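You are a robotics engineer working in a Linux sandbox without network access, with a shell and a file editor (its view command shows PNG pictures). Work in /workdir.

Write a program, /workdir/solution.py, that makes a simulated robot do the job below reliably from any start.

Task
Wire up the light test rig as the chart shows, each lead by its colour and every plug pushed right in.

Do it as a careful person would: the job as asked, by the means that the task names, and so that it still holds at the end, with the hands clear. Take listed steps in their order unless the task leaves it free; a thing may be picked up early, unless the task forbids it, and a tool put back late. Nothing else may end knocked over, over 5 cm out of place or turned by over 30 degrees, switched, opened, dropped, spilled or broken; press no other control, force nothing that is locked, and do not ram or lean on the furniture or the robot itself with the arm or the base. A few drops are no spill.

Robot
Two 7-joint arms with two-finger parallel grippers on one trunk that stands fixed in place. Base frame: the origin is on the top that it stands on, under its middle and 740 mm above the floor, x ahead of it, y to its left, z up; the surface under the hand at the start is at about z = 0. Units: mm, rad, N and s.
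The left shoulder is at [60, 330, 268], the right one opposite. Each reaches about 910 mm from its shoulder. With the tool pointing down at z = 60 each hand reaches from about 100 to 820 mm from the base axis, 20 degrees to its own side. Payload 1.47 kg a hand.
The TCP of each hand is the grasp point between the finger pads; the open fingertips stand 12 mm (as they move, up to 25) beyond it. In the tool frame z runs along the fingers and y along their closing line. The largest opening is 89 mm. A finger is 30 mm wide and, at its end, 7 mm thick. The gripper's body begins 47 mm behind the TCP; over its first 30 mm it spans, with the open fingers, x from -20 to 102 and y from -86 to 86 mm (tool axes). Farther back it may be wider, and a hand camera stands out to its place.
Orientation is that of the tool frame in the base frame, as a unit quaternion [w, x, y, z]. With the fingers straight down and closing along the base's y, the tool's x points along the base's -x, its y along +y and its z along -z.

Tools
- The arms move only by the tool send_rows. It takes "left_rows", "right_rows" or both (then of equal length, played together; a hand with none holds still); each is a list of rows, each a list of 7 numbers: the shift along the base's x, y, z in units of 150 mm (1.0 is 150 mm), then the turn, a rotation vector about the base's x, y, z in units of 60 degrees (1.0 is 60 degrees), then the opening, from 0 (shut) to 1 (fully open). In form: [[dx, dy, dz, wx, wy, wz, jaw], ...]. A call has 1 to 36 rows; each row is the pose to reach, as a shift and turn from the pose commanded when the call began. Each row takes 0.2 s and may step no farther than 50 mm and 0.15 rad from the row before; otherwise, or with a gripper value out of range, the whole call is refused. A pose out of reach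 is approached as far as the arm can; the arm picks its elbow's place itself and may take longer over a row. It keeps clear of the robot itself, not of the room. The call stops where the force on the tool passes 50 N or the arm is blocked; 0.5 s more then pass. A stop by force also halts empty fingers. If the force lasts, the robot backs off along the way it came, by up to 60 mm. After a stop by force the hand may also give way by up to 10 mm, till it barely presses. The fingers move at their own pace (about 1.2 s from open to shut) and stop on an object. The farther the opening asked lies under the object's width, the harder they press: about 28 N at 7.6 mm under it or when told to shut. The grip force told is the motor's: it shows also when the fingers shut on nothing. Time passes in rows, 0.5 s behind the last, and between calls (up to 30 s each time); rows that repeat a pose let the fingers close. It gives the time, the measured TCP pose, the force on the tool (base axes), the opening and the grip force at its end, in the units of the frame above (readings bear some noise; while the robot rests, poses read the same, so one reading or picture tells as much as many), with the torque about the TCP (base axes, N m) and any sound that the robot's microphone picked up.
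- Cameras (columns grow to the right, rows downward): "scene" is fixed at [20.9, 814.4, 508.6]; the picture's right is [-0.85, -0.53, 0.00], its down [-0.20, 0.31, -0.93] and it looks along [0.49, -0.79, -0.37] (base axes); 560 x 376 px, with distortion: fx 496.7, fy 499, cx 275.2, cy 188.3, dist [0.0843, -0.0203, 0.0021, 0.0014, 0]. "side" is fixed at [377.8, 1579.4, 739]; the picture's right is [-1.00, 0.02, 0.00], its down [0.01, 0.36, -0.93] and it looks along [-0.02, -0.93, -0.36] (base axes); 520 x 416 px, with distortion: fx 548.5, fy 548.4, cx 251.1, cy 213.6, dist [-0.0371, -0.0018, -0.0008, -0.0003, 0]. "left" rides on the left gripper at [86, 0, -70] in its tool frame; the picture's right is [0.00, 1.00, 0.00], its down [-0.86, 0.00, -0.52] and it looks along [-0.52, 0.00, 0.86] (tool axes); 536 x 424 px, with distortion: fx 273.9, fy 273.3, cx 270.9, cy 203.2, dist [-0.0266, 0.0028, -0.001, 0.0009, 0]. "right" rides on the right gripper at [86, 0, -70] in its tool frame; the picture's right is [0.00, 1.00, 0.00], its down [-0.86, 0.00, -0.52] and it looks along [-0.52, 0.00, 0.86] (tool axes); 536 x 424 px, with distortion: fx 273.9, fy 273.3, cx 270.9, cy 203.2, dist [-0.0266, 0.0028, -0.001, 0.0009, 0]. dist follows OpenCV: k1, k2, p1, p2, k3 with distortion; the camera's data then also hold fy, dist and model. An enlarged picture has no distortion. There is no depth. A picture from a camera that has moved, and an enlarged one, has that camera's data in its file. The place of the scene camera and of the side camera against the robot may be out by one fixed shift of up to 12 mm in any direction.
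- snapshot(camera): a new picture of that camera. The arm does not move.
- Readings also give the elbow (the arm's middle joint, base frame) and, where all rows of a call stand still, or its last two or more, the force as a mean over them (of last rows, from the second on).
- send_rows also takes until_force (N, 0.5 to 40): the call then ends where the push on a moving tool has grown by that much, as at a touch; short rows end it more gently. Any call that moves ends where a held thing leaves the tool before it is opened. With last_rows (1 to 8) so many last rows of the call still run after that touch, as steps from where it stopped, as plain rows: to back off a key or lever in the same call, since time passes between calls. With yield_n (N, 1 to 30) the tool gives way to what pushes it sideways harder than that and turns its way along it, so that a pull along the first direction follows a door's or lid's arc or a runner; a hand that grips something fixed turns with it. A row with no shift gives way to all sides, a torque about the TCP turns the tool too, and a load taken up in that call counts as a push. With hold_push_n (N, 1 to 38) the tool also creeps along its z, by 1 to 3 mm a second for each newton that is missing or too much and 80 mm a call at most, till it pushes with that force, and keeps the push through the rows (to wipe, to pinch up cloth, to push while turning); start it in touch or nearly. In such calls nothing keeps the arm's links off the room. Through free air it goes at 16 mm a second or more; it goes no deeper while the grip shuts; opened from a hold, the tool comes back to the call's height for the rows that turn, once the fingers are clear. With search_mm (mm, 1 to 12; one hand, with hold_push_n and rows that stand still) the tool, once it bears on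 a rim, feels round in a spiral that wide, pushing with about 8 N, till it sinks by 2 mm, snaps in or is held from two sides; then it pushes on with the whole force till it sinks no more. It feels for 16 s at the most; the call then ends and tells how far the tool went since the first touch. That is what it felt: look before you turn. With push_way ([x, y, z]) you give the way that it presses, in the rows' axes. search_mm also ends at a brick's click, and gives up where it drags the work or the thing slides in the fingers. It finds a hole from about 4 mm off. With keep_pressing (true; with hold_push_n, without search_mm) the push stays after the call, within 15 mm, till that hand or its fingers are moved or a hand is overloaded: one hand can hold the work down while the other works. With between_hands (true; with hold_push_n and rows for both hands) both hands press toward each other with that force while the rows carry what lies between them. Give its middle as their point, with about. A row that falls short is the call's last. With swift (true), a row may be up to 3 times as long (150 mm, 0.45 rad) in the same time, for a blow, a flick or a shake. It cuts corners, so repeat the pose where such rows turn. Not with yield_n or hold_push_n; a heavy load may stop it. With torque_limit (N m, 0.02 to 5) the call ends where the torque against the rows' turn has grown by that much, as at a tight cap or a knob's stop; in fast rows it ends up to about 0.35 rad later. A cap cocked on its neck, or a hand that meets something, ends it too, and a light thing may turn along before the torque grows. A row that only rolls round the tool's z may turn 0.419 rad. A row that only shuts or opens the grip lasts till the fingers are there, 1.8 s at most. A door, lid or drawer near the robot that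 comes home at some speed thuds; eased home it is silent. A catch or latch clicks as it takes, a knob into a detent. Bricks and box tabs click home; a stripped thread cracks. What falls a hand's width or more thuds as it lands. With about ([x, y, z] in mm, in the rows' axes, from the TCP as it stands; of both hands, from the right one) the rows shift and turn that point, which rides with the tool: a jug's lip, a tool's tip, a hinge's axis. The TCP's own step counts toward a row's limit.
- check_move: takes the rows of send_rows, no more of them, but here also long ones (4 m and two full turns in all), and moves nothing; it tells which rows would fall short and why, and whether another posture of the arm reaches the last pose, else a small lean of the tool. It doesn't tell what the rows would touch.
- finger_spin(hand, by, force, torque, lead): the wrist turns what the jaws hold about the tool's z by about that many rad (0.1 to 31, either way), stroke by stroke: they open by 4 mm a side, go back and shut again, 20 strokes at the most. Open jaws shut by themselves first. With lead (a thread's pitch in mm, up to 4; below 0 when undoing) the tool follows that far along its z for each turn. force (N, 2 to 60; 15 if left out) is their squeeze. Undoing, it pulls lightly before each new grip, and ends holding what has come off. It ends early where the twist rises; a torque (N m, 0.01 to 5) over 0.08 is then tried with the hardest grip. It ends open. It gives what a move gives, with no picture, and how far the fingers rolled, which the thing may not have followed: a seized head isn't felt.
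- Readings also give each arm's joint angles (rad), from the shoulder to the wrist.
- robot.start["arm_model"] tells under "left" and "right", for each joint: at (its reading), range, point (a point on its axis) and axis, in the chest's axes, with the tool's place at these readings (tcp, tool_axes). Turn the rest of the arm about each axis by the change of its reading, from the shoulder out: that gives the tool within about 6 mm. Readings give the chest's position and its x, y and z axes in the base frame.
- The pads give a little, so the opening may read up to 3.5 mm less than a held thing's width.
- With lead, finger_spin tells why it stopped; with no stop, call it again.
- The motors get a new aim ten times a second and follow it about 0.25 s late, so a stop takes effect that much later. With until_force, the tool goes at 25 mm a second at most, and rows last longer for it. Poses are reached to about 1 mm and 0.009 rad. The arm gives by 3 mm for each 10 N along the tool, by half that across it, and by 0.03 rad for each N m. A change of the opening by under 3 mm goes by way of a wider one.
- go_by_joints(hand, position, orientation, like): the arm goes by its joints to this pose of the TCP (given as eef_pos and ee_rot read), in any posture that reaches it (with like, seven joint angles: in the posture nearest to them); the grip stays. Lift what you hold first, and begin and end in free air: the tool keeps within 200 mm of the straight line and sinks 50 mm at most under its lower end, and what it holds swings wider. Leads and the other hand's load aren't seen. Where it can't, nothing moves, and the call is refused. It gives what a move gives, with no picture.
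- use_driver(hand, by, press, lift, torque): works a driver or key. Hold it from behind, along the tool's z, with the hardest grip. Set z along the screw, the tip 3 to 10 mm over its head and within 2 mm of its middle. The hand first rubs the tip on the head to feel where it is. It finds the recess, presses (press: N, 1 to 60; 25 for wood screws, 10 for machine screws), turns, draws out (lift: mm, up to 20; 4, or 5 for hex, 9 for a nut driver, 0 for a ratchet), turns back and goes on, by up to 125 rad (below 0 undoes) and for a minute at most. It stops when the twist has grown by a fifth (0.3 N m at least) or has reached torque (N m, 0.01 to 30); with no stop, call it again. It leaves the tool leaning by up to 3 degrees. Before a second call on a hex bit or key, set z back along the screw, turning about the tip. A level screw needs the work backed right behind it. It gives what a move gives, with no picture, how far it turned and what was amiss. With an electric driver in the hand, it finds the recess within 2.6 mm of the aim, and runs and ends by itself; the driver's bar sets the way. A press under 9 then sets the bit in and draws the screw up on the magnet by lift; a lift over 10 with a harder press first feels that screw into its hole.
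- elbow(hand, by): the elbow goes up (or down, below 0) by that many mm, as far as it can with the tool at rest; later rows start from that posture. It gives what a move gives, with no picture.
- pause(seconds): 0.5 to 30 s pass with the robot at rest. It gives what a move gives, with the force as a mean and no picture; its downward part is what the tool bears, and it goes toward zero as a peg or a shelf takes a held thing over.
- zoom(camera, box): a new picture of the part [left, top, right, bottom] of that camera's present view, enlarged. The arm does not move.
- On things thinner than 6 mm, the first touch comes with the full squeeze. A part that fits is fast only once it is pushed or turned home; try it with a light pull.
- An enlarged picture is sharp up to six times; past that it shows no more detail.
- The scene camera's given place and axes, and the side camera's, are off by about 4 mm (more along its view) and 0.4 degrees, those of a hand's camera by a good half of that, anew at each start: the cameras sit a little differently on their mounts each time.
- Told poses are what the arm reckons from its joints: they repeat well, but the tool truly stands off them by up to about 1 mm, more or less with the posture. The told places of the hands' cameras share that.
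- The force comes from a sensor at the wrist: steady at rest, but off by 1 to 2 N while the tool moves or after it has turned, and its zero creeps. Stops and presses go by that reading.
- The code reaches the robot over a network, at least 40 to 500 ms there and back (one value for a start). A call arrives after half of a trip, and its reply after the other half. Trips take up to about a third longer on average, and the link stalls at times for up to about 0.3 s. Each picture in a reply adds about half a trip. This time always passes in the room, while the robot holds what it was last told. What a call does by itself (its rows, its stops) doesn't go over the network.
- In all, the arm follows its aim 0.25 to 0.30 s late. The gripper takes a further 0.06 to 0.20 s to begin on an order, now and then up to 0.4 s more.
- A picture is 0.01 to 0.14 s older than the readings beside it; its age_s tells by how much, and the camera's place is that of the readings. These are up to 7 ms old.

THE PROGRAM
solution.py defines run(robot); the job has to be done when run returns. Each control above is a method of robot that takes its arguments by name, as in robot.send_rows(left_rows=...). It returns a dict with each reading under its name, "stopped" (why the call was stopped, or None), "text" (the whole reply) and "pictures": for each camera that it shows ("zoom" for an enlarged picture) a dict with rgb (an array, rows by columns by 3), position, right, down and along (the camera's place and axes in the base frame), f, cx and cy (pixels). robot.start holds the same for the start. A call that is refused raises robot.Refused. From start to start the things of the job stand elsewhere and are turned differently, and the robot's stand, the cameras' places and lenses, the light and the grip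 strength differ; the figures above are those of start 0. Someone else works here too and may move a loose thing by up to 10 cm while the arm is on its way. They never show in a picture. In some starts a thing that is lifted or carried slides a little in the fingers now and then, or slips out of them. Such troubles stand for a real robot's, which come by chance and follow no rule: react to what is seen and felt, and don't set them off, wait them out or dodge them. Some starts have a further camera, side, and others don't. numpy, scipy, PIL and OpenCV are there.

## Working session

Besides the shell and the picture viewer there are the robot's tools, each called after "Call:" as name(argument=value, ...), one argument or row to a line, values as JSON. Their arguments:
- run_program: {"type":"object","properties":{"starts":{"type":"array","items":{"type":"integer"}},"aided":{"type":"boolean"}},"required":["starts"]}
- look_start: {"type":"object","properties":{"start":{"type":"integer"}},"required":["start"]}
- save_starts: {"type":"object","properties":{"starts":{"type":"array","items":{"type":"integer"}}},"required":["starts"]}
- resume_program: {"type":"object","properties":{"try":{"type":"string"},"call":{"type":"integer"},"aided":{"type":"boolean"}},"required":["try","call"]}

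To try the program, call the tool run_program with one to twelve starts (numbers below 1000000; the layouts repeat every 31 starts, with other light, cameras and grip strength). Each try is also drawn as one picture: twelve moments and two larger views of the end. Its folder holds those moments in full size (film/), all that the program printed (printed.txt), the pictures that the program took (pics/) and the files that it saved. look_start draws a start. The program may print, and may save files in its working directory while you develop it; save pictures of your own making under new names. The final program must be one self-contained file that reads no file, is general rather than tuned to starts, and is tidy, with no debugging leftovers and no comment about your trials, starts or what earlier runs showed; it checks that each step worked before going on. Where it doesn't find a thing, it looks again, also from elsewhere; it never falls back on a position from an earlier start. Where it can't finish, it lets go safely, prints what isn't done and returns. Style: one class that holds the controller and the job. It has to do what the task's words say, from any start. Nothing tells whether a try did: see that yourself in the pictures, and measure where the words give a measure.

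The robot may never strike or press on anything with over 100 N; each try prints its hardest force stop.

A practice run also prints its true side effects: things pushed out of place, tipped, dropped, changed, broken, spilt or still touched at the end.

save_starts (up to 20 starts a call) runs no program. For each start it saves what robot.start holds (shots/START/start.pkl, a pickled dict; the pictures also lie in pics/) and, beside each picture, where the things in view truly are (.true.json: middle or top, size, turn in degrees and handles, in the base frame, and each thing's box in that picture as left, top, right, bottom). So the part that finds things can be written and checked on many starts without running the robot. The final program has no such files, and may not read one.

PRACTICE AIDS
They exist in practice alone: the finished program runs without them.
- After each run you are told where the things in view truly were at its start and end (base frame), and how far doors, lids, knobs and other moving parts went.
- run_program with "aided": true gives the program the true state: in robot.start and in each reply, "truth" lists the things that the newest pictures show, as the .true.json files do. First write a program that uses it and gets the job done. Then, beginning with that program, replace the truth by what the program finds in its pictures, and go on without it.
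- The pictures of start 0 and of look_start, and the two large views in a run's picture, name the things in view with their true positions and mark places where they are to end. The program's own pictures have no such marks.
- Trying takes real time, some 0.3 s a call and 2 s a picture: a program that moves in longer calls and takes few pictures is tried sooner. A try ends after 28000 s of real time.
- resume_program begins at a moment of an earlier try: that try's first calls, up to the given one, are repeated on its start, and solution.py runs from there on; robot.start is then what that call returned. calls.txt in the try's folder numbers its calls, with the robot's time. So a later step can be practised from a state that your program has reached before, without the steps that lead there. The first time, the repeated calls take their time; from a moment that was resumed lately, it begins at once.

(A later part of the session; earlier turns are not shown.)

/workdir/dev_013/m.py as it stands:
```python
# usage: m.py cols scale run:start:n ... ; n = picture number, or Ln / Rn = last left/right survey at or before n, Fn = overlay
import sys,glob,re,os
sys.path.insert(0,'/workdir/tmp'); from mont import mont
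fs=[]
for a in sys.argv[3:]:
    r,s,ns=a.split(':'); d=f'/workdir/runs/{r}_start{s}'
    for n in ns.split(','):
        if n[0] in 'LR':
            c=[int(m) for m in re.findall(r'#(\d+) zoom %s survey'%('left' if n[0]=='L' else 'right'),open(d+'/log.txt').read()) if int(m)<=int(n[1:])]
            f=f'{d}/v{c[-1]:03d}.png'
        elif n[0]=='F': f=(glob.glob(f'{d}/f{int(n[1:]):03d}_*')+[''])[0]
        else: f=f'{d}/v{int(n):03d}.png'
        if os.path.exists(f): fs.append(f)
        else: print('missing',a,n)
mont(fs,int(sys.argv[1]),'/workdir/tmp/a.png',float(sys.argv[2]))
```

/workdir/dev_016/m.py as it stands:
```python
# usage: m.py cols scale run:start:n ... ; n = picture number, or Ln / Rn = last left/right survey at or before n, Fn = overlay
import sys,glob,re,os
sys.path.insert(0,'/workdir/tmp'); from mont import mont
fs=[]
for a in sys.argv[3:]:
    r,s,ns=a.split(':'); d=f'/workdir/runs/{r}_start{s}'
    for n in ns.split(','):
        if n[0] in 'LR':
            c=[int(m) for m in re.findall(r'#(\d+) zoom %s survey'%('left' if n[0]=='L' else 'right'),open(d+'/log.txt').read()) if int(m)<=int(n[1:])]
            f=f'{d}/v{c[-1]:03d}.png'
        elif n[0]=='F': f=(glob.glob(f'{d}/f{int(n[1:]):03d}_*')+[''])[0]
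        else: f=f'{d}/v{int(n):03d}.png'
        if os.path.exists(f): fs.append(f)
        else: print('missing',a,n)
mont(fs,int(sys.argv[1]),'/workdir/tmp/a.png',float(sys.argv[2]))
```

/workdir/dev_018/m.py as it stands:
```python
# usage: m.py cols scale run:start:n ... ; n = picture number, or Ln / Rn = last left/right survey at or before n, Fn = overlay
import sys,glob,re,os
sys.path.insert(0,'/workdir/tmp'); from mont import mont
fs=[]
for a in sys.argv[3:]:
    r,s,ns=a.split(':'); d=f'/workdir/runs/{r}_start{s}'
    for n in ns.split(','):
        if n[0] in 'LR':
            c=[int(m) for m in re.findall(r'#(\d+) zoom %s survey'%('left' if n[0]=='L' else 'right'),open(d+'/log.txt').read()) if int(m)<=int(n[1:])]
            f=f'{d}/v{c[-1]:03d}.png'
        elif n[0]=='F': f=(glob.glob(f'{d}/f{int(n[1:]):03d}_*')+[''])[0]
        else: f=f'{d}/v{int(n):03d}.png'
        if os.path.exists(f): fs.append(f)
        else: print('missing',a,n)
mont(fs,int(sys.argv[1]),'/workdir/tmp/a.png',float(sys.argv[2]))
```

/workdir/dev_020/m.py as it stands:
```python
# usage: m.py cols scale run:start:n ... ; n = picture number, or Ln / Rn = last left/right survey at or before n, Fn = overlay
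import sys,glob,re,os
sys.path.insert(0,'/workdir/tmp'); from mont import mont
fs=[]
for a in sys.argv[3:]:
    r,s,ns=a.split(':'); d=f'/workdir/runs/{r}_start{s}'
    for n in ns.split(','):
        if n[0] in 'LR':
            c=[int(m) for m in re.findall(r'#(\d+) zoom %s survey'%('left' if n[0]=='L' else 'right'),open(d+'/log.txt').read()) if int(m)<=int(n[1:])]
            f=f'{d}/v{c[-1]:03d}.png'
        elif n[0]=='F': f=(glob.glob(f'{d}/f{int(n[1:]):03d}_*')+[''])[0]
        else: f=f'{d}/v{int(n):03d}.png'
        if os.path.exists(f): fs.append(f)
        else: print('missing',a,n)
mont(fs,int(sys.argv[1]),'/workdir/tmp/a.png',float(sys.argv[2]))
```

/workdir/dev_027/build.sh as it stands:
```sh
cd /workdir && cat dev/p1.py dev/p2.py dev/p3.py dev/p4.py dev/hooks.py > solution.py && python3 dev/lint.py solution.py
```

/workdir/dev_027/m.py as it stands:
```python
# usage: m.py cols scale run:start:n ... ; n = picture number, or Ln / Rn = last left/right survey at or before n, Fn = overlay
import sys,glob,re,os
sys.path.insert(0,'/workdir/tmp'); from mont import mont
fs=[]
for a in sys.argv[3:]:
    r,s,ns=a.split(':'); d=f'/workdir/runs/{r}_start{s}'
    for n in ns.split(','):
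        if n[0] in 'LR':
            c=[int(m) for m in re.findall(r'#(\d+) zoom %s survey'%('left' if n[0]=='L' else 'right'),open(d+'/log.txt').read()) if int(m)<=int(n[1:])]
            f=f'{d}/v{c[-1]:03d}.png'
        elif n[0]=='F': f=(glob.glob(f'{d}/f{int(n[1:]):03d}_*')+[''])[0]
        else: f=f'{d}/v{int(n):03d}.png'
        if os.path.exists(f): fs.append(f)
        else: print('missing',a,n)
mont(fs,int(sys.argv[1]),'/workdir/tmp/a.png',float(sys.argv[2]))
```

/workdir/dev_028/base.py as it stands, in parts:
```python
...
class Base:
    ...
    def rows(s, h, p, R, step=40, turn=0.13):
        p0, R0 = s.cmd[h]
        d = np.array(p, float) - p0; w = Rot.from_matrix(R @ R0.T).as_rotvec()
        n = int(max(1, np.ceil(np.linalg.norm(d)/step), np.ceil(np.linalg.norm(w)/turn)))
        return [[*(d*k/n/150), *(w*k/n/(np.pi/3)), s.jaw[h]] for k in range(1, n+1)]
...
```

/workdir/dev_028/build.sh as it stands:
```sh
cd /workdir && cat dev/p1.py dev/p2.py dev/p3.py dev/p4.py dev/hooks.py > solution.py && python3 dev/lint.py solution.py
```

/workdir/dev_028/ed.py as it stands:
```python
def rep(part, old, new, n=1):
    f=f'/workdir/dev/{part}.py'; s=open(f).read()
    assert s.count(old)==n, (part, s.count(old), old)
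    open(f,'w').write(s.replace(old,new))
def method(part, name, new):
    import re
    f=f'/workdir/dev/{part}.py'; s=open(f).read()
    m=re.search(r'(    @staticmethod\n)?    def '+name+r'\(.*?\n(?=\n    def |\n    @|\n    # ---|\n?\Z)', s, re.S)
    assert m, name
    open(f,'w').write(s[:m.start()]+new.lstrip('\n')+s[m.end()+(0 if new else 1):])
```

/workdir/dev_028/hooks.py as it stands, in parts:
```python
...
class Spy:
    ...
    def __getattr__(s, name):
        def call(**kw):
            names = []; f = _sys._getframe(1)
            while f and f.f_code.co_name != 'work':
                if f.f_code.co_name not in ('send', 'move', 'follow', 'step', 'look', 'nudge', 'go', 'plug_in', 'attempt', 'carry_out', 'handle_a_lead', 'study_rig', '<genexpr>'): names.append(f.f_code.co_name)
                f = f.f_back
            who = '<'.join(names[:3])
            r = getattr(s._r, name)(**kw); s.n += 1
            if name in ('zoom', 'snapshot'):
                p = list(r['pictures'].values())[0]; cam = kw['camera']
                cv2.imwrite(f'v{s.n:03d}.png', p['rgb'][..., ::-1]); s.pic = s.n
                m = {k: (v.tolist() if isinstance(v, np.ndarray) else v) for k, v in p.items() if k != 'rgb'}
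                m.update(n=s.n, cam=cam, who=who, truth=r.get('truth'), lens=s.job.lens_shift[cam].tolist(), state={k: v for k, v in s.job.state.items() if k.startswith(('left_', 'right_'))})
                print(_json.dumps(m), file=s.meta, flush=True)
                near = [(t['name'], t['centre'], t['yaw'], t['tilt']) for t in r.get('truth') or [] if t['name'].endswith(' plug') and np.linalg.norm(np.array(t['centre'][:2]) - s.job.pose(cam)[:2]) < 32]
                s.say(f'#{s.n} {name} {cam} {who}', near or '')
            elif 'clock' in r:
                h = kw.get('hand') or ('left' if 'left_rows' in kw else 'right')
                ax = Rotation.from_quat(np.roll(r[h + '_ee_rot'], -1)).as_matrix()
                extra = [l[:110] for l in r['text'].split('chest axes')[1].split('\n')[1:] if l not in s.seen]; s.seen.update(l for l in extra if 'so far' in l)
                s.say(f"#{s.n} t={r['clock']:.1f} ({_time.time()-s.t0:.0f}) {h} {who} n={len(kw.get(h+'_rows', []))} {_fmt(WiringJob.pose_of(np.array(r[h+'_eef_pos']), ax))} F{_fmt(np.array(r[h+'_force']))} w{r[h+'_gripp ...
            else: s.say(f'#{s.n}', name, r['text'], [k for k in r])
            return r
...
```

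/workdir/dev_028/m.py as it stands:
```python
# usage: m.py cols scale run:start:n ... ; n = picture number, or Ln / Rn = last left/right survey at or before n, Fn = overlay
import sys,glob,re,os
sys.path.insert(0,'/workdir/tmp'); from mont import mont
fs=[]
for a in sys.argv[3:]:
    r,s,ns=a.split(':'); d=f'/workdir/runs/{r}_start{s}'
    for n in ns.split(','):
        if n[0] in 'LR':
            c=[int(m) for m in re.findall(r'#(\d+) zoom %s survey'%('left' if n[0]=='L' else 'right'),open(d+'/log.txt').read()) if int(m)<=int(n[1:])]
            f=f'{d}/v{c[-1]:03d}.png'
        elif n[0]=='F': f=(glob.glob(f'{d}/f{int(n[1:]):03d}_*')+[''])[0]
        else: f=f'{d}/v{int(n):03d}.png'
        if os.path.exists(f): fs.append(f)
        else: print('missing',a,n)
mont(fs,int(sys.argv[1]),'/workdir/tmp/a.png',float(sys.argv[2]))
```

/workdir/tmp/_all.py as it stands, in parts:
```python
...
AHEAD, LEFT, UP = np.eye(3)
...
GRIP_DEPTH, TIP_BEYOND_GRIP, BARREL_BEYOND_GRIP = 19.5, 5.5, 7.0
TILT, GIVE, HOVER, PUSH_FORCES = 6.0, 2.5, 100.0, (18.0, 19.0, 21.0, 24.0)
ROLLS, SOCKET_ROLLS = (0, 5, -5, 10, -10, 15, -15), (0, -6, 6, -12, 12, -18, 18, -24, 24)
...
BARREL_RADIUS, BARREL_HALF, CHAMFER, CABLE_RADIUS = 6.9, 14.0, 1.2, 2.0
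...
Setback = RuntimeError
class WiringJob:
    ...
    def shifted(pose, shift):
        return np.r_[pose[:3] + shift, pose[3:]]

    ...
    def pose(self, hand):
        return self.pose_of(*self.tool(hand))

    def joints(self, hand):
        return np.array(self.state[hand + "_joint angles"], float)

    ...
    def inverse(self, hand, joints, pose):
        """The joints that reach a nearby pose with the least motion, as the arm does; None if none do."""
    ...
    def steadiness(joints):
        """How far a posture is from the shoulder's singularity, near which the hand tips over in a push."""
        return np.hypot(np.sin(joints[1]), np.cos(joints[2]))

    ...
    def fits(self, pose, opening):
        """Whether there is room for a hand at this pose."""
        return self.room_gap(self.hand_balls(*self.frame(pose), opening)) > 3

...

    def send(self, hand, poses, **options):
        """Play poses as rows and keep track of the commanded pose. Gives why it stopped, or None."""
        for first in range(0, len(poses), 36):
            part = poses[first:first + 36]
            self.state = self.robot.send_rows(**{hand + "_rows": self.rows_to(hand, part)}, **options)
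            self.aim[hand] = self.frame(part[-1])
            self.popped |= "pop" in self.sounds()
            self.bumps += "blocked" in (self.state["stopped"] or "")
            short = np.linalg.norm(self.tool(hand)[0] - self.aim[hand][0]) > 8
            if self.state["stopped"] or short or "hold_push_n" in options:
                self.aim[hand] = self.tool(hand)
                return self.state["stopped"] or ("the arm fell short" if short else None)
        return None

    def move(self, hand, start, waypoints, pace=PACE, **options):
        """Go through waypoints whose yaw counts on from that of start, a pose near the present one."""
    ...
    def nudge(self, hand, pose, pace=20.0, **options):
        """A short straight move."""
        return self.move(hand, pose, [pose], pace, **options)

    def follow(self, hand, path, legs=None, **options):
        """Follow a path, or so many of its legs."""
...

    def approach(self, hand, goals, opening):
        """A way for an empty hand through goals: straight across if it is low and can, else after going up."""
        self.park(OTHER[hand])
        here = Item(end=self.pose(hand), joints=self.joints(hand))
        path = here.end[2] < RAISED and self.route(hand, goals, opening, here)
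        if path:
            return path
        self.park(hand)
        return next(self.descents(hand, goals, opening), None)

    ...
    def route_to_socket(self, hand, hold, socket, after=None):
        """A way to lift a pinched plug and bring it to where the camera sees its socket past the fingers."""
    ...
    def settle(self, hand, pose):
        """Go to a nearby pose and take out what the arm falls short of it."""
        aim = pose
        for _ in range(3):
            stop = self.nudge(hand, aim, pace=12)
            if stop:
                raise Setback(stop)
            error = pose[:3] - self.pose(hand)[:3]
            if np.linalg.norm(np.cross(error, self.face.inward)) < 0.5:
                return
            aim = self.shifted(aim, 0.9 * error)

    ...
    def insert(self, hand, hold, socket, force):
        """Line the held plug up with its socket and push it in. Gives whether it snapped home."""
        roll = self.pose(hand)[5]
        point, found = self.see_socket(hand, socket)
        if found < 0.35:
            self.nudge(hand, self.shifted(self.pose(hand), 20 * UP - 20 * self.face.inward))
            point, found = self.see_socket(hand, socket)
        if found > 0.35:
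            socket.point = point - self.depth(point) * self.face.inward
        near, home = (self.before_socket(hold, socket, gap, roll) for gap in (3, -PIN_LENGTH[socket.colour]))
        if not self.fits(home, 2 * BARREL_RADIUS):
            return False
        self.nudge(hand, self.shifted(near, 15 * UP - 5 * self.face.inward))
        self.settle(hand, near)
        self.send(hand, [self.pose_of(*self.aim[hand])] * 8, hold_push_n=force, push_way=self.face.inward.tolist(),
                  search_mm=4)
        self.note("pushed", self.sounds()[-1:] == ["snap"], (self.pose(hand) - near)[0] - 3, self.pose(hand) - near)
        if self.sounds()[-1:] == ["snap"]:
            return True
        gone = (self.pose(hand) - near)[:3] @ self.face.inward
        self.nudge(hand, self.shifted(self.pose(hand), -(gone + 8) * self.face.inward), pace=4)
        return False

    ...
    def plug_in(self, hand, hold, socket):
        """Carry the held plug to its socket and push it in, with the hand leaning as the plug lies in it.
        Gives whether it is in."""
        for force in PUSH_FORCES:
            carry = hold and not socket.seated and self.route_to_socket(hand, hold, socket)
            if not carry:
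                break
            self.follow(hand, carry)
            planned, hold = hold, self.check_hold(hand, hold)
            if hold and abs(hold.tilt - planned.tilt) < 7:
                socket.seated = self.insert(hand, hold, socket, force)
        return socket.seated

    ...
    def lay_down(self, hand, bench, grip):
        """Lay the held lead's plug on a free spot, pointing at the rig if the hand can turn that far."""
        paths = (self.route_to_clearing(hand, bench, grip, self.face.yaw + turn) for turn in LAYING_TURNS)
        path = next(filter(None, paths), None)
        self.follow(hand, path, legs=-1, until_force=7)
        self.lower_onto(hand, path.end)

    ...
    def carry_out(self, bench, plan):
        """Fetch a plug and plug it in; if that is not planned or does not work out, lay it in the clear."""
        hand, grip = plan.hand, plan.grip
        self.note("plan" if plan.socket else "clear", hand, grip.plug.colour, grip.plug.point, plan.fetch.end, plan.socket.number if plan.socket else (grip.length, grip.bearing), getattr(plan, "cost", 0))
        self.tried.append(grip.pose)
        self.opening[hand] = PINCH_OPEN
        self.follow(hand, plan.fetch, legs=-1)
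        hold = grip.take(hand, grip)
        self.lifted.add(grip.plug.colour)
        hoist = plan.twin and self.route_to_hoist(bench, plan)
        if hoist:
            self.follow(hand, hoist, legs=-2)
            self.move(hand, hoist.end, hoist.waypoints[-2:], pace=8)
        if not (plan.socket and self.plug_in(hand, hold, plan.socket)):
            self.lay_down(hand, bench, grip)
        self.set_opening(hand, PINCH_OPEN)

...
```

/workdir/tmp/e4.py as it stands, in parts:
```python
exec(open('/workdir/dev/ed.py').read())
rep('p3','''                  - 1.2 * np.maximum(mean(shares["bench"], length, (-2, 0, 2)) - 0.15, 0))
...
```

```bash
cd /workdir && grep "heard:[^']*pop" runs/02[1378]_start*/log.txt | grep -v draw_out | cut -c1-250; python3 - <<'EOF'
import re,glob,numpy as np
for d in sorted(glob.glob('/workdir/runs/02[1378]_start*')):
    for l in open(d+'/log.txt'):
        m=re.match(r'#\d+ t=\S+ \S+ \w+ (\S*) n=\d+ \[([^\]]*)\] F\[([^\]]*)\]',l)
        if m and m.group(1) in('','lay_down','settle<insert','let_go','park<let_go') :
            F=np.array(m.group(3).split(),float)
            if np.linalg.norm(F)>3.5: print(d[14:],l[:140].strip())
EOF
```

```text
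runs/023_start71/log.txt:#159 t=289.5 (475) right  n=11 [248.5 135.7 359.1 -102.9 6.4 -0.09] F[0.3 0.00 -0.9] w13.9 q[1.0 0.20 0.3 1.3 -0.10 1.7 -0.10] ['heard: pop']
runs/023_start71/log.txt:#161 t=298.3 (498) right  n=13 [403.6 -253.4 74.9 -0.11 6.3 -6.1] F[-3.3 2.4 1.0] w13.9 q[0.7 -0.20 -0.4 2.7 -0.4 0.6 -2.6] ['heard: pop']
runs/027_start125/log.txt:#232 t=425.5 (726) right set_opening<let_go n=1 [306.0 104.9 46.5 0.11 6.2 -0.12] F[0.10 -0.10 -0.20] w25.2 q ['heard: pop']
runs/027_start133/log.txt:#220 t=442.7 (713) left let_go n=3 [270.3 120.0 11.2 0.12 5.7 0.11] F[0.4 -0.10 0.20] w14.0 q ['heard: pop']
runs/027_start193/log.txt:#177 t=320.1 (527) left park<let_go n=15 [238.9 34.1 548.7 0.2 0.11 -0.11] F[-0.10 0.4 0.00] w25.5 q[1.0 -0.10 0.00 1.1 0.00 2.1 -2.1] ['heard: pop']
runs/028_start164/log.txt:#169 t=299.6 (527) right park<let_go n=15 [226.2 -28.4 548.9 -101.9 -0.02 0.16] F[-0.10 -0.4 0.5] w25.2 q[0.8 -0.10 0.20 1.1 0.00 2.1 -0.3] ['heard: pop, thud']
runs/028_start164/log.txt:#249 t=439.8 (676) right  n=17 [406.9 -252.9 73.9 0.4 5.7 -5.9] F[-0.3 5.0 -1.2] w14.0 q[0.6 -0.20 -0.3 2.7 -0.3 0.6 -2.6] ['heard: pop']
021_start31 #120 t=244.7 (442) left  n=12 [320.9 -174.6 106.7 -49.9 5.9 0.09] F[2.5 -0.10 -3.6] w25.7 q[1.1 0.4 0.00 1.9 -0.10 0.8 -2.9]
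021_start31 #297 t=612.4 (1031) left  n=11 [225.0 -39.5 107.4 -10.2 5.9 -0.05] F[2.2 -0.3 -3.2] w25.7 q[1.0 -0.10 0.20 2.5 -0.10 0.7 -2.1]
021_start31 #451 t=923.9 (1438) left  n=11 [198.2 -32.0 104.3 171.4 0.11 0.01] F[-2.3 0.00 2.8] w25.4 q[1.0 -0.10 0.20 2.5 0.00 0.8 1.0]
021_start31 #465 t=952.4 (1473) left  n=10 [423.7 40.0 140.9 0.3 5.7 0.10] F[2.1 -0.3 -2.9] w25.4 q[0.7 0.00 0.00 2.2 -0.10 0.8 -2.4]
021_start31 #512 t=1056.8 (1622) left  n=11 [227.6 -179.2 107.6 -19.8 5.9 0.2] F[2.2 -0.7 -3.3] w25.7 q[1.3 0.3 -0.00 2.0 -0.10 0.8 -2.1]
021_start31 #624 t=1282.3 (1845) left  n=11 [232.4 -30.7 107.7 -4.9 5.8 0.14] F[2.4 -0.20 -3.2] w25.7 q[1.1 -0.10 0.10 2.5 -0.10 0.7 -2.0]
021_start31 #680 t=1395.3 (1949) left  n=11 [195.8 -17.6 104.6 173.2 0.11 0.01] F[-2.1 0.10 3.3] w25.4 q[1.1 -0.20 0.10 2.5 0.00 0.8 1.1]
021_start31 #694 t=1426.0 (1978) left  n=11 [227.9 -25.5 106.8 0.13 5.8 0.2] F[2.0 -0.3 -2.9] w25.4 q[1.1 -0.10 0.10 2.5 -0.10 0.7 -1.9]
021_start31 #794 t=1621.5 (2181) left  n=12 [241.6 -243.9 106.5 -29.9 5.6 0.2] F[2.0 0.00 -3.4] w24.6 q[1.3 0.5 0.00 1.7 -0.10 0.9 -2.3]
021_start76 #48 t=85.4 (152) right  n=11 [267.0 144.7 107.9 -100.1 5.9 0.03] F[5.3 -3.7 0.6] w25.3 q[1.1 0.3 0.00 1.9 -0.00 1.0 -0.20]
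021_start76 #50 t=89.2 (158) right park<let_go n=13 [193.8 -11.3 548.7 -100.0 -0.3 -0.03] F[5.5 -3.3 -0.4] w25.0 q[1.1 -0.10 0.10 1.1 0.00 2.1 -0.20]
021_start76 #55 t=102.5 (180) right  n=11 [263.9 135.0 107.5 -100.2 6.0 0.05] F[5.1 -3.5 0.20] w25.3 q[1.0 0.3 0.20 1.9 -0.10 1.0 -0.20]
021_start76 #60 t=111.7 (200) right lay_down n=16 [318.7 106.0 47.4 0.3 6.1 -0.02] F[-5.0 5.6 0.20] w13.4 q[0.7 0.4 0.4 2.1 -0.4 0.7 -1.8]
021_start76 #95 t=182.9 (335) right  n=11 [409.2 152.4 74.7 0.2 5.8 0.10] F[-4.9 3.5 -0.20] w14.1 q[0.9 0.5 0.10 1.7 -0.20 0.8 -2.1]
021_start76 #99 t=186.0 (345) right settle<insert n=2 [420.6 200.5 42.3 0.01 6.1 0.11] F[-4.7 3.5 -0.10] w14.1 q
021_start76 #102 t=195.2 (359) right park<let_go n=15 [251.0 -42.5 549.1 0.3 0.11 -0.11] F[-4.6 3.5 0.10] w25.6 q[0.8 -0.10 0.10 1.1 0.00 2.1 -2.2]
021_start76 #112 t=216.8 (393) right  n=19 [410.3 -7.9 74.6 0.2 6.2 -0.01] F[-6.1 4.3 -0.4] w13.4 q[0.9 0.20 -0.20 2.3 -0.10 0.6 -2.3]
021_start76 #116 t=219.9 (402) right settle<insert n=2 [419.6 39.7 42.5 0.11 6.2 -0.01] F[-6.1 4.3 0.00] w13.4 q
021_start76 #117 t=220.8 (403) right settle<insert n=1 [419.1 40.6 43.6 0.11 6.2 -0.01] F[-6.0 4.2 0.00] w13.4 q
021_start76 #118 t=221.8 (405) right settle<insert n=1 [419.2 40.4 42.5 0.11 6.2 -0.01] F[-5.9 4.1 -0.10] w13.4 q
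021_start76 #121 t=230.5 (418) right park<let_go n=14 [298.0 -79.8 549.1 0.12 0.2 0.3] F[-5.8 4.5 -0.4] w25.6 q[1.0 -0.10 -0.10 1.1 -0.00 2.1 -2.3]
021_start76 #205 t=398.2 (747) right  n=19 [405.2 -204.0 74.2 0.02 6.3 -12.1] F[-5.9 3.8 0.3] w14.1 q[0.6 -0.10 -0.20 2.6 -0.4 0.7 -2.4]
021_start76 #209 t=401.4 (754) right settle<insert n=2 [416.1 -250.5 42.3 0.03 6.2 -12.1] F[-5.9 4.1 0.10] w14.1 q
021_start76 #212 t=410.6 (769) right park<let_go n=14 [382.4 -205.7 549.5 -9.6 0.4 0.3] F[-5.1 4.1 -0.3] w25.6 q[0.6 -0.10 -0.20 1.1 -0.00 2.1 -2.6]
021_start76 #217 t=419.2 (779) right  n=11 [301.7 148.6 107.3 44.8 5.7 0.01] F[-8.5 6.2 0.5] w25.6 q[1.0 0.3 0.10 2.0 -0.10 0.7 -2.8]
023_start46 #46 t=83.3 (129) right  n=11 [185.3 51.2 106.4 -95.1 6.1 -0.13] F[-2.0 2.4 3.7] w24.8 q[1.2 0.00 0.10 2.3 -0.00 0.9 -0.20]
023_start46 #51 t=92.5 (145) right  n=16 [309.6 113.1 73.6 -0.2 5.8 -0.10] F[2.1 -2.6 -4.2] w13.7 q[1.0 0.3 0.10 2.1 -0.20 0.7 -1.9]
023_start46 #55 t=95.9 (153) right settle<insert n=2 [321.5 160.5 42.0 0.3 6.0 -0.02] F[2.0 -2.8 -4.1] w13.7 q
023_start46 #58 t=105.0 (167) right park<let_go n=14 [219.5 -24.0 548.3 0.7 0.12 0.3] F[2.0 -2.6 -4.3] w25.5 q[0.9 -0.10 0.20 1.1 0.00 2.1 -2.1]
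023_start46 #70 t=139.9 (229) right  n=13 [310.0 53.4 76.6 0.11 4.6 -0.00] F[1.6 -2.1 -4.0] w14.1 q[1.0 0.10 0.00 2.3 -0.10 0.7 -2.0]
023_start46 #74 t=143.2 (238) right settle<insert n=2 [322.4 101.6 44.6 0.11 4.6 -0.00] F[1.9 -2.5 -4.3] w14.1 q
023_start46 #75 t=144.2 (239) right settle<insert n=1 [321.9 100.7 44.8 0.11 4.6 -0.00] F[1.9 -2.9 -4.3] w14.1 q
023_start46 #76 t=145.1 (241) right settle<insert n=1 [321.8 100.7 43.4 0.11 4.6 -0.00] F[2.1 -2.8 -4.4] w14.1 q
023_start46 #79 t=153.6 (253) right park<let_go n=14 [239.9 -35.4 548.5 0.2 0.3 0.11] F[2.0 -2.3 -4.6] w24.8 q[1.0 -0.10 0.00 1.1 -0.00 2.1 -2.1]
023_start46 #91 t=179.8 (290) right lay_down n=20 [195.2 -150.3 51.7 -0.2 0.12 -0.3] F[2.9 -3.4 -5.3] w14.1 q[1.1 -0.6 -0.20 3.1 -0.20 0.7 -2.1]
023_start46 #153 t=322.3 (511) right  n=11 [207.8 -50.0 107.3 -130.0 6.1 0.06] F[-2.2 3.4 5.0] w24.4 q[1.0 -0.3 0.10 2.6 0.00 0.9 0.20]
023_start46 #158 t=332.7 (531) right  n=21 [305.7 -303.0 74.0 0.14 6.0 -6.2] F[2.2 -3.3 -4.8] w14.1 q[0.8 -0.8 -0.7 3.0 -0.8 0.9 -2.4]
023_start46 #162 t=336.1 (540) right settle<insert n=2 [317.9 -350.3 42.1 0.02 6.0 -6.3] F[2.3 -3.0 -5.0] w14.1 q
023_start46 #165 t=344.7 (553) right park<let_go n=13 [405.6 -318.0 549.2 -29.0 -0.03 0.11] F[1.9 -1.9 -3.7] w25.5 q[0.9 -0.10 -0.7 1.1 -0.10 2.1 -2.5]
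023_start62 #31 t=54.4 (73) left  n=12 [222.2 -193.0 106.4 95.1 6.0 0.2] F[2.0 0.7 -2.9] w24.9 q[1.2 0.4 0.00 1.7 -0.00 1.1 -0.20]
023_start62 #138 t=281.8 (429) left  n=12 [361.1 -166.1 108.1 85.2 6.1 -0.15] F[2.9 1.2 -3.9] w25.5 q[0.9 0.5 0.10 1.6 -0.10 1.1 -0.5]
023_start71 #46 t=79.8 (128) right  n=11 [196.7 149.0 107.5 -119.9 6.0 -0.00] F[4.5 -2.2 -1.4] w25.2 q[1.2 0.3 0.10 2.0 -0.00 1.0 0.20]
023_start71 #51 t=89.0 (145) right  n=19 [407.7 162.3 74.5 -0.2 6.1 -0.10] F[-4.2 2.3 0.9] w13.7 q[0.8 0.6 0.20 1.7 -0.3 0.9 -2.0]
023_start71 #55 t=91.9 (154) right settle<insert n=2 [419.5 210.5 42.7 -0.3 6.1 -0.10] F[-4.4 2.3 1.5] w13.7 q
023_start71 #58 t=100.5 (167) right park<let_go n=15 [248.9 -40.5 547.8 0.00 0.3 0.2] F[-4.3 2.5 1.1] w24.5 q[0.7 -0.10 0.3 1.1 0.00 2.1 -2.2]
023_start71 #119 t=219.4 (359) right  n=13 [409.3 102.7 75.0 -0.2 5.8 0.2] F[-3.8 2.2 1.0] w13.9 q[0.8 0.4 0.10 1.9 -0.20 0.7 -2.1]
023_start71 #123 t=222.4 (367) right settle<insert n=2 [422.0 150.5 42.6 0.13 6.4 0.3] F[-3.6 1.9 1.1] w13.9 q
023_start71 #126 t=230.9 (380) right park<let_go n=15 [263.4 -50.7 548.1 0.2 0.2 0.2] F[-3.8 1.9 0.8] w24.5 q[0.8 -0.10 0.10 1.1 0.00 2.1 -2.2]
023_start71 #146 t=262.9 (431) right park<let_go n=14 [322.7 -104.8 548.3 0.12 0.5 0.3] F[-2.8 2.1 0.20] w25.2 q[0.6 -0.10 0.10 1.1 0.00 2.1 -2.4]
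023_start71 #161 t=298.3 (498) right  n=13 [403.6 -253.4 74.9 -0.11 6.3 -6.1] F[-3.3 2.4 1.0] w13.9 q[0.7 -0.20 -0.4 2.7 -0.4 0.6 -2.6] ['heard: pop']
023_start71 #165 t=301.1 (509) right settle<insert n=2 [414.5 -299.4 43.1 -0.10 6.1 -6.2] F[-3.6 2.2 1.0] w13.9 q
023_start71 #266 t=493.6 (755) right  n=11 [223.0 62.3 107.5 -174.8 6.1 0.07] F[4.9 -2.8 -1.7] w24.5 q[1.0 0.00 0.10 2.3 0.10 0.9 1.0]
023_start71 #271 t=504.2 (777) right  n=27 [405.0 41.4 74.0 -0.3 6.1 0.02] F[-4.6 2.6 1.7] w13.9 q[0.8 0.3 0.10 2.2 -0.20 0.7 -2.2]
023_start71 #275 t=507.0 (785) right settle<insert n=2 [415.3 90.4 42.0 -0.3 6.1 0.13] F[-4.7 2.1 1.9] w13.9 q
023_start71 #278 t=515.8 (799) right park<let_go n=14 [280.8 -64.5 549.3 0.12 0.3 0.2] F[-5.5 2.9 1.8] w25.7 q[0.7 -0.10 0.10 1.1 0.00 2.1 -2.3]
023_start71 #371 t=691.4 (1003) right  n=11 [275.4 -32.7 106.9 -89.8 6.1 0.07] F[3.4 -2.1 -0.9] w25.2 q[0.9 -0.10 0.10 2.5 -0.10 0.9 -0.6]
023_start71 #376 t=699.8 (1017) right  n=15 [409.7 -56.7 73.7 -0.12 5.8 -0.11] F[-3.4 2.1 1.1] w13.7 q[0.7 0.10 -0.00 2.4 -0.10 0.6 -2.4]
023_start71 #380 t=702.6 (1025) right settle<insert n=2 [419.3 -10.3 42.0 -0.2 5.8 -0.10] F[-3.5 1.9 1.0] w13.7 q
023_start71 #381 t=703.5 (1027) right settle<insert n=1 [419.4 -8.8 42.2 -0.2 6.0 -0.10] F[-3.2 1.9 0.9] w13.7 q
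023_start71 #382 t=704.3 (1028) right settle<insert n=1 [419.5 -10.0 41.9 -0.2 6.0 -0.10] F[-3.4 1.9 1.1] w13.7 q
023_start71 #385 t=712.9 (1040) right park<let_go n=14 [315.7 -97.6 549.2 0.12 0.3 0.2] F[-4.0 1.4 1.5] w25.7 q[0.8 -0.10 -0.00 1.1 -0.00 2.1 -2.4]
023_start72 #31 t=47.3 (62) left  n=11 [254.3 -174.9 108.1 74.9 6.2 0.01] F[1.6 -0.10 3.7] w24.8 q[1.1 0.4 0.20 1.8 -0.20 1.0 -0.5]
023_start72 #36 t=56.9 (80) left  n=15 [409.6 263.0 74.5 -0.01 6.1 6.3] F[-2.2 -0.8 -4.1] w14.0 q[0.6 -0.20 -0.4 2.7 -0.4 0.6 -2.6]
023_start72 #40 t=60.4 (91) left settle<insert n=2 [420.8 311.3 42.4 -0.01 6.1 6.2] F[-1.7 -0.9 -4.1] w14.0 q
023_start72 #76 t=127.7 (201) left settle<insert n=2 [418.6 -290.5 42.6 -0.00 6.0 0.00] F[-1.6 -0.3 -3.2] w14.0 q
023_start72 #77 t=128.6 (202) left settle<insert n=1 [418.5 -291.7 41.2 -0.00 6.0 0.00] F[-1.6 0.00 -3.3] w14.0 q
023_start72 #78 t=129.6 (204) left settle<insert n=1 [418.2 -290.5 42.2 -0.00 6.0 0.00] F[-1.3 -0.20 -3.3] w14.0 q
023_start72 #98 t=165.8 (256) left settle<insert n=2 [416.8 -180.6 42.1 -0.01 6.3 -0.11] F[-1.8 -0.20 -3.1] w14.0 q
023_start72 #169 t=319.5 (511) left  n=10 [406.5 -8.0 74.1 -0.00 6.2 0.00] F[-1.4 -0.10 -3.3] w14.0 q[0.6 0.20 0.20 2.2 -0.20 0.6 -2.2]
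027_start125 #231 t=424.3 (723) right lay_down n=12 [313.9 102.2 47.1 -0.9 6.7 -0.06] F[9.7 -2.7 -0.8] w14.0 q[0.9 0.3 0.20 2.2 -0.3 0.6 -1.8]
027_start126 #42 t=62.5 (97) left  n=11 [403.5 -291.9 75.3 -0.3 6.0 -11.8] F[-0.10 -3.3 -1.6] w13.9 q[0.9 0.8 0.20 1.3 -0.20 0.8 -2.0]
027_start126 #46 t=66.3 (107) left settle<insert n=2 [416.2 -340.6 42.3 -0.3 6.0 -11.8] F[-0.4 -3.4 -1.3] w13.9 q
027_start126 #47 t=67.1 (110) left settle<insert n=1 [416.9 -339.7 41.9 -0.3 6.0 -11.8] F[-0.20 -3.4 -1.4] w13.9 q
027_start126 #117 t=201.3 (319) left  n=17 [410.4 214.3 74.8 -0.2 6.2 0.01] F[-0.4 -3.7 -1.5] w13.9 q[1.2 -0.20 -0.9 2.7 -0.4 0.6 -2.5]
027_start126 #121 t=204.2 (329) left settle<insert n=2 [422.9 260.2 42.2 -0.2 6.1 -0.10] F[0.00 -3.3 -1.2] w13.9 q
027_start133 #219 t=440.1 (702) left lay_down n=6 [303.3 116.5 55.3 0.4 7.0 -0.7] F[15.4 -3.4 -1.2] w14.0 q[0.7 -0.3 0.10 2.8 -0.10 0.5 -2.3]
027_start134 #51 t=79.1 (129) right  n=11 [310.5 43.9 106.8 -90.2 6.2 -0.2] F[-2.8 2.5 0.8] w24.7 q[1.0 0.10 0.00 2.2 -0.10 0.9 -0.5]
027_start134 #56 t=88.0 (146) right  n=15 [409.9 113.4 74.6 0.13 6.1 0.2] F[2.5 -2.5 -0.5] w13.7 q[0.8 0.4 0.20 1.9 -0.20 0.8 -2.1]
027_start134 #60 t=91.0 (155) right settle<insert n=2 [421.9 159.8 42.3 0.01 7.7 0.11] F[2.7 -2.4 -0.20] w13.7 q
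027_start134 #143 t=247.6 (413) right park<let_go n=14 [334.6 -119.6 548.6 0.5 0.2 0.2] F[2.9 -1.9 -1.3] w25.5 q[0.6 -0.10 0.00 1.1 0.00 2.1 -2.5]
027_start134 #156 t=276.5 (457) right  n=17 [405.1 -304.0 74.2 0.13 6.2 -6.1] F[3.0 -2.4 -0.9] w14.1 q[0.7 -0.3 -0.6 2.7 -0.5 0.6 -2.6]
027_start134 #160 t=279.4 (465) right settle<insert n=2 [415.3 -349.9 42.5 -0.10 6.1 -6.2] F[2.9 -2.2 -0.6] w14.1 q
027_start160 #71 t=103.0 (166) right park<let_go n=15 [207.6 -18.0 547.8 0.2 0.11 0.11] F[-1.0 1.8 -3.2] w25.7 q[0.9 -0.10 0.20 1.1 0.00 2.1 -2.0] ['head
027_start160 #120 t=221.3 (370) right  n=12 [309.9 103.6 75.4 0.2 6.0 0.2] F[-1.6 1.9 -2.8] w13.9 q[1.0 0.3 0.10 2.2 -0.20 0.7 -1.9] ['head pan, tilt: [0
027_start160 #137 t=252.6 (419) right  n=17 [310.6 -56.6 74.7 0.01 6.1 0.11] F[-1.1 1.9 -3.4] w13.6 q[1.1 -0.10 -0.3 2.6 -0.20 0.6 -2.1] ['head pan, tilt
027_start160 #141 t=255.3 (428) right settle<insert n=2 [321.0 -9.4 41.7 -0.11 6.1 0.12] F[-1.1 2.0 -3.0] w13.6 q ['head pan, tilt: [0.377, 1.127]']
027_start160 #154 t=290.9 (486) right  n=19 [306.3 -346.1 74.9 -0.09 6.2 -5.9] F[-1.9 1.6 -3.4] w13.9 q[0.20 -0.7 -0.20 3.1 -0.4 0.7 -2.9] ['head pan, ti
027_start160 #158 t=294.2 (495) right settle<insert n=2 [316.6 -300.2 42.5 -0.08 6.1 -5.9] F[-2.1 1.7 -3.3] w13.9 q ['head pan, tilt: [0.377, 1.127]']
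027_start193 #173 t=312.5 (511) left lay_down n=7 [308.5 -30.9 47.2 0.2 6.2 0.2] F[4.0 -0.10 -0.3] w14.1 q[0.9 0.10 0.10 2.4 -0.20 0.5 -2.0]
027_start222 #52 t=78.1 (123) right  n=11 [202.6 112.5 106.7 -85.0 6.0 0.06] F[-2.5 2.5 0.8] w25.2 q[1.1 0.20 0.20 2.1 -0.10 1.0 -0.3]
027_start222 #120 t=225.4 (361) right  n=12 [310.5 104.7 75.0 0.01 6.0 0.11] F[2.0 -2.3 -2.0] w14.0 q[1.1 0.3 -0.00 2.1 -0.10 0.7 -2.0]
027_start222 #124 t=229.2 (370) right settle<insert n=2 [321.9 151.4 41.7 0.01 6.0 0.11] F[2.3 -2.3 -1.6] w13.7 q
027_start222 #125 t=230.1 (372) right settle<insert n=1 [321.8 150.3 42.6 0.01 6.0 0.11] F[2.4 -2.3 -1.6] w13.7 q
027_start222 #126 t=230.9 (374) right settle<insert n=1 [320.9 151.5 42.5 0.01 6.0 0.11] F[2.2 -2.3 -1.9] w13.7 q
027_start222 #129 t=240.0 (386) right park<let_go n=14 [222.0 -24.4 548.4 0.6 0.12 0.3] F[2.2 -2.1 -1.9] w25.2 q[1.2 -0.10 -0.10 1.1 -0.00 2.1 -2.1]
027_start222 #158 t=302.0 (483) right  n=19 [307.9 -251.2 75.2 -0.10 6.1 -6.2] F[2.6 -3.1 -2.2] w14.0 q[0.3 -0.6 0.10 3.0 -0.20 0.7 -2.6]
027_start222 #162 t=304.9 (491) right settle<insert n=2 [319.1 -299.3 42.6 -0.10 6.1 -6.2] F[2.4 -3.0 -2.2] w14.0 q
027_start222 #165 t=313.7 (506) right park<let_go n=13 [395.1 -246.9 549.3 -17.1 0.19 0.3] F[2.4 -2.3 -1.9] w25.5 q[0.3 -0.10 -0.00 1.1 -0.00 2.1 -2.6]
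027_start222 #170 t=321.8 (516) right  n=11 [184.0 112.5 107.4 55.1 5.9 0.15] F[3.7 -4.8 -3.1] w25.5 q[1.3 0.00 0.10 2.3 -0.10 0.7 -2.7]
027_start64 #120 t=235.5 (357) left  n=17 [411.1 212.9 74.8 0.14 6.3 0.5] F[-3.3 -0.8 -2.2] w14.0 q[1.0 -0.20 -0.7 2.7 -0.3 0.5 -2.6]
027_start64 #124 t=239.3 (368) left settle<insert n=2 [421.6 260.5 42.9 0.14 6.1 0.5] F[-3.1 -0.6 -1.9] w14.0 q
027_start64 #125 t=240.3 (369) left settle<insert n=1 [421.3 260.4 42.6 0.14 6.1 0.5] F[-3.3 -0.5 -1.8] w14.0 q
027_start64 #128 t=248.7 (382) left park<let_go n=13 [398.9 262.0 549.0 20.0 -0.00 0.00] F[-2.9 -0.9 -2.1] w24.4 q[0.8 -0.10 -0.5 1.1 -0.10 2.1 -2.5]
028_start164 #123 t=206.9 (373) right settle<insert n=1 [425.7 150.8 42.1 -0.3 6.7 -0.09] F[-2.1 -4.7 1.1] w14.0 q
028_start164 #249 t=439.8 (676) right  n=17 [406.9 -252.9 73.9 0.4 5.7 -5.9] F[-0.3 5.0 -1.2] w14.0 q[0.6 -0.20 -0.3 2.7 -0.3 0.6 -2.6] ['heard: pop']
028_start164 #270 t=487.0 (775) right settle<insert n=2 [422.6 -297.6 43.9 0.10 6.3 -0.2] F[-6.4 0.10 1.4] w14.0 q
028_start164 #424 t=802.5 (1372) left  n=11 [227.9 -87.5 107.9 -15.0 5.9 -0.15] F[2.2 -1.9 2.2] w25.2 q[1.1 0.00 0.10 2.3 -0.10 0.7 -2.1]
028_start166 #288 t=656.9 (1102) left  n=15 [406.3 -178.1 71.2 0.5 6.0 0.4] F[-0.9 8.5 -2.3] w13.6 q[0.7 0.6 0.4 1.6 -0.4 0.9 -1.9]
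028_start166 #292 t=660.1 (1119) left settle<insert n=3 [420.4 -198.9 32.3 2.0 4.9 4.6] F[-3.3 20.5 0.6] w13.6 q ['stops so far: 2, the hardest at 55 N',
028_start166 #293 t=662.2 (1128) left let_go n=2 [393.8 -200.8 17.5 2.0 5.5 4.1] F[0.8 16.6 2.3] w13.6 q
028_start168 #54 t=99.3 (155) right  n=11 [219.6 3.0 106.5 -100.2 6.2 0.06] F[1.3 5.9 1.3] w24.8 q[0.9 -0.10 0.20 2.4 -0.00 0.9 -0.3]
028_start168 #59 t=109.4 (175) right  n=17 [361.1 63.6 76.2 -0.11 4.7 0.00] F[-2.4 -6.6 -1.4] w14.0 q[0.9 0.20 0.10 2.2 -0.10 0.7 -2.1]
028_start168 #63 t=113.5 (187) right settle<insert n=2 [374.3 110.8 42.9 -0.13 6.0 -0.2] F[-1.8 -6.1 -1.8] w14.0 q
028_start168 #64 t=114.5 (189) right settle<insert n=1 [374.1 111.1 44.2 -0.12 6.0 -0.11] F[-2.0 -6.4 -1.6] w14.0 q
028_start168 #65 t=115.6 (191) right settle<insert n=1 [374.7 110.2 43.7 -0.13 6.0 -0.2] F[-2.5 -7.9 -1.0] w14.0 q
028_start168 #68 t=124.8 (208) right park<let_go n=14 [256.6 -45.9 548.5 0.6 0.2 0.2] F[-1.9 -5.7 -2.3] w24.8 q[0.8 -0.10 0.10 1.1 0.00 2.1 -2.2]
028_start168 #80 t=161.2 (273) right  n=11 [361.1 -156.9 74.8 0.2 6.1 0.10] F[-1.5 -5.9 -1.3] w14.0 q[1.4 -0.3 -0.9 2.7 -0.6 0.6 -2.2]
028_start168 #84 t=165.3 (285) right settle<insert n=2 [371.8 -109.7 42.9 0.12 6.1 0.11] F[-1.2 -5.9 -1.5] w14.0 q
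028_start168 #87 t=175.1 (302) right park<let_go n=13 [342.8 -129.0 548.9 0.3 0.2 -0.00] F[-1.6 -5.4 -1.5] w24.4 q[1.5 -0.10 -0.7 1.1 -0.10 2.1 -2.4]
028_start168 #154 t=336.6 (561) right  n=15 [356.1 -353.5 74.1 0.10 6.0 -0.2] F[-1.4 -5.4 -1.9] w14.0 q[0.7 -0.6 -0.9 2.9 -0.8 0.7 -2.7]
028_start168 #158 t=340.7 (570) right settle<insert n=2 [367.9 -400.3 42.3 -0.01 6.0 -0.2] F[-1.9 -5.4 -1.7] w14.0 q
028_start195 #52 t=96.2 (145) right  n=12 [211.9 201.5 107.1 -110.1 6.2 0.03] F[0.10 -0.9 3.6] w25.2 q[1.3 0.5 0.00 1.7 -0.00 1.1 0.10]
028_start195 #61 t=110.5 (176) right settle<insert n=2 [419.0 210.1 42.4 -0.11 6.2 0.12] F[-0.9 0.6 -3.6] w13.6 q
028_start195 #62 t=111.6 (178) right settle<insert n=1 [418.8 210.3 42.6 -0.11 6.2 0.12] F[-0.9 0.9 -3.4] w13.6 q
028_start195 #65 t=121.3 (195) right park<let_go n=15 [249.8 -41.2 548.1 0.00 0.5 0.11] F[-0.20 0.6 -3.6] w24.4 q[0.7 -0.10 0.3 1.1 0.00 2.1 -2.2]
```

```bash
cd /workdir && cat > tmp/e1.py <<'EOF'
exec(open('dev/ed.py').read())
rep('p1','''    def send(self, hand, poses, **options):
        """Play poses as rows and keep track of the commanded pose. Gives why it stopped, or None."""
        for first in range(0, len(poses), 36):
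            part = poses[first:first + 36]
''','''    def send(self, hand, poses, batch=36, **options):
        """Play poses as rows and keep track of the commanded pose. Gives why it stopped, or None."""
        for first in range(0, len(poses), batch):
            part = poses[first:first + batch]
''')
rep('p1','''    def approach(self, hand, goals, opening):''','''    def carry(self, hand, path, legs=None):
        """Follow a path with a lead in the hand, and stop at a tug. The force's zero drifts as the wrist turns,
        so it is taken anew every few rows."""
        self.follow(hand, path, legs, batch=3, until_force=TUG)

    def approach(self, hand, goals, opening):''')
rep('p1','TILT, GIVE, HOVER, PUSH_FORCES = 6.0, 2.5, 100.0, (18.0, 19.0, 21.0, 24.0)','TILT, GIVE, HOVER, TUG, PUSH_FORCES = 6.0, 2.5, 100.0, 7.5, (18.0, 19.0, 21.0, 24.0)')
rep('p4','stop = self.nudge(hand, aim, pace=12)','stop = self.nudge(hand, aim, pace=12, until_force=TUG)')
rep('p4','''        if not self.fits(home, 2 * BARREL_RADIUS):
            return False
        self.nudge(hand, self.shifted(near, 15 * UP - 5 * self.face.inward))
''','''        pushing = self.inverse(hand, self.joints(hand), home)
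        if pushing is None or self.steadiness(pushing) < 0.36 or not self.fits(home, 2 * BARREL_RADIUS):
            return False
        if self.nudge(hand, self.shifted(near, 15 * UP - 5 * self.face.inward), until_force=TUG):
            raise Setback(f"the {socket.colour} lead is caught")
''')
rep('p4','''            carry = hold and not socket.seated and self.route_to_socket(hand, hold, socket)
            if not carry:
                break
            self.follow(hand, carry)
''','''            path = hold and not socket.seated and self.route_to_socket(hand, hold, socket)
            if not path:
                break
            self.carry(hand, path)
''')
rep('p4','self.follow(hand, path, legs=-1, until_force=7)','self.carry(hand, path, legs=-1)')
rep('p4','''            self.follow(hand, hoist, legs=-2)
            self.move(hand, hoist.end, hoist.waypoints[-2:], pace=8)''','''            self.carry(hand, hoist, legs=-2)
            self.move(hand, hoist.end, hoist.waypoints[-2:], until_force=TUG)''')
rep('p4','carry_out','execute',2)
EOF
python3 tmp/e1.py && sed -i "s/'carry_out'/'execute'/" dev/hooks.py && sh dev/build.sh; python3 dev/sum.py 028 164 | cut -c1-230
```

```text
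== 028_start164
#33 plan left red [156 38 6] [160 32 7 120 6 0] 1 24 z7.5 H69/-0.8 S73 PT9.6(0.2 1.0)
#52 plan right red [209 181 6] [211 187 7 -110 6 0] 3 22 z7.5 H68/-0.08 S72 PT7.9(-0.6 1.4)
#69 plan left blue [308 -32 6] [309 -38 7 105 6 0] 9 22 z7.5 H71/-0.5 S61 PT13.3(0.7 1.8)
#89 plan left blue [255 -50 6] [257 -56 7 110 6 0] 8 22 z7.5 H69/-1.1 S67 PT14.2(0.5 1.8)
#108 plan right yellow [380 22 6] [381 29 7 -100 6 0] 4 24 z7.5 #114 hoist [420.5 16.0 6.9] [276.5 -45.1 0.00] -99.26 H68/0.8 S79 PT6.0(-1.6 1.2)
#132 clear left yellow [368 -135 6] [352 -92 4 106 0 0] (46 -176) 0
#146 plan right yellow [261 -39 6] [258 -33 7 -60 6 0] 6 16 z7.5 H78/-4.9 S67 PT8.3(-0.18 1.1)
#163 plan right black [285 58 6] [286 65 7 -100 6 0] 10 25 z7.5 #168 SETBACK something is in the fingers' way beside the black plug <pop, thud#169> 1T0.6 3T-0. 4F0.6 6T0.8 8T0.1 9T-0.
#225 plan right yellow [371 55 6] [364 52 7 20 6 0] 4 11 z7.5 H68/3.8 S78 PT8.0(-0.7 1.2)
#242 plan right black [324 49 6] [325 56 7 -100 6 0] 10 25 z7.5 <pop#249> H66/0.05 S61 PF9.4(-1.2 1.3) H63/-1.1 S59 PF8.4(-0.01 0.8) H63/-0.4 S64 PF8.7(-0.2 0.6) H64/0.07 S64 PF8.9(-0.10 1.8) 1T0.3 3T-0. 4F-0. 6T2.9 8T0.4 9T-0.
#344 plan right yellow [366 -255 6] [360 -251 10 -35 2 0] 4 17 z- #347 SETBACK something is in the fingers' way beside the yellow plug
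#351 plan right yellow [366 -255 6] [360 -251 10 -35 2 0] 4 17 z- #354 SETBACK something is in the fingers' way beside the yellow plug
#358 clear left yellow [366 -255 6] [371 -258 7 -35 6 0] (-6 0) 0 z10.7
#372 plan right black [282 -38 6] [279 -31 7 -60 6 0] 10 19 z- #375 SETBACK something is in the fingers' way beside the black plug
#381 plan right black [281 -38 6] [277 -31 7 -60 6 0] 10 19 z- #384 SETBACK something is in the fingers' way beside the black plug
#390 plan right black [246 70 6] [253 69 7 175 6 0] 10 32 z7.5 H65/-0.2 S60 PT13.2(-0.6 0.3)
#408 clear left black [279 -38 6] [270 9 4 74 0 0] (47 -153) 0
#422 plan left black [245 -92 6] [238 -90 7 -15 6 0] 5 15 z7.5 H63/-1.0 S59 PT13.9(-0.5 1.5)
#439 plan right yellow [293 -128 6] [294 -121 7 -100 6 0] 4 22 z- #442 SETBACK something is in the fingers' way beside the yellow plug
#448 plan right yellow [293 -126 6] [294 -119 7 -100 6 0] 4 22 z- #451 SETBACK something is in the fingers' way beside the yellow plug
#457 clear left yellow [293 -128 6] [323 -88 4 -14 0 0] (50 -113) 0 #462 SETBACK something is in the fingers' way beside the yellow lead
#469 clear left yellow [297 -123 6] [298 -87 4 -28 0 0] (46 -63) 0
#488 clear left yellow [353 -111 6] [307 -103 4 -20 0 0] (46 9) 0
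#505 plan left yellow [306 -72 6] [300 -69 7 -25 6 0] 4 15 z- #508 SETBACK something is in the fingers' way beside the yellow plug
#515 plan left yellow [306 -72 6] [300 -69 7 -30 6 0] 4 15 z10.7 H73/-13.2
#534 plan left yellow [183 -80 6] [185 -86 7 110 6 0] 4 22 z7.5 H70/-1.9 S80 PT9.4(-0.7 1.6) 1T-0. 3T-0. 4T0.0 5T0.4 6T0.5 8T-0. 9T-0. 10T0.8 
 t=1163.7 (1711
```

```bash
cd /workdir && grep -A10 '^#163 ' runs/028_start164/log.txt | cut -c1-250;  python3 dev/m.py 3 0.62 028:164:L163,166,L225,245,250,R344
```

```text
#163 zoom right survey_bench 
   * bench (black [285.5 58.0] -100.00 1.17) (black [323.0 44.5] -115.00 0.91)
   * plan right black [285.5 58.0 6.9] [286.7 65.0 7.5 -100.0 6.0 0.00] 10 25.00
#164 t=289.5 (511) right swing n=0 [223.6 -25.8 548.5 -100.1 0.2 -0.06] F[0.10 0.00 0.10] w25.2 q[0.9 -0.10 0.20 1.1 0.00 2.1 -0.3] 
#165 t=292.3 (514) right  n=11 [288.3 75.0 106.5 -100.0 6.0 -0.12] F[0.00 0.20 -0.10] w25.5 q[0.9 0.20 0.20 2.1 -0.10 1.0 -0.3] 
#166 zoom right see_plug<pinch_plug [('black plug', [283.0, 57.0, 7.0], -12.0, 90)]
   * hover (black [285.5 56.5] -100.00 1.23) (black [321.5 56.5] -110.00 0.79)
   * refine black [285.5 56.5 6.9] -100.00 1.23 [-1.1 1.2 -0.5 -1.9] 0.44
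   * pinch [285.9 65.0 7.5 -101.9 6.0 0.00]
#167 t=294.1 (518) right lower_onto<pinch_plug n=3 [286.3 66.9 25.1 -101.8 6.0 -0.3] F[-0.3 0.00 0.10] w25.2 q 
#168 t=295.9 (521) right lower_onto<pinch_plug n=5 [286.2 65.9 10.8 -101.8 5.8 -0.13] F[-0.5 0.00 1.6] w25.2 q ['stopped in row 5 (right hand): the force on the tool changed by as much as was asked; the commanded pose now l']
```

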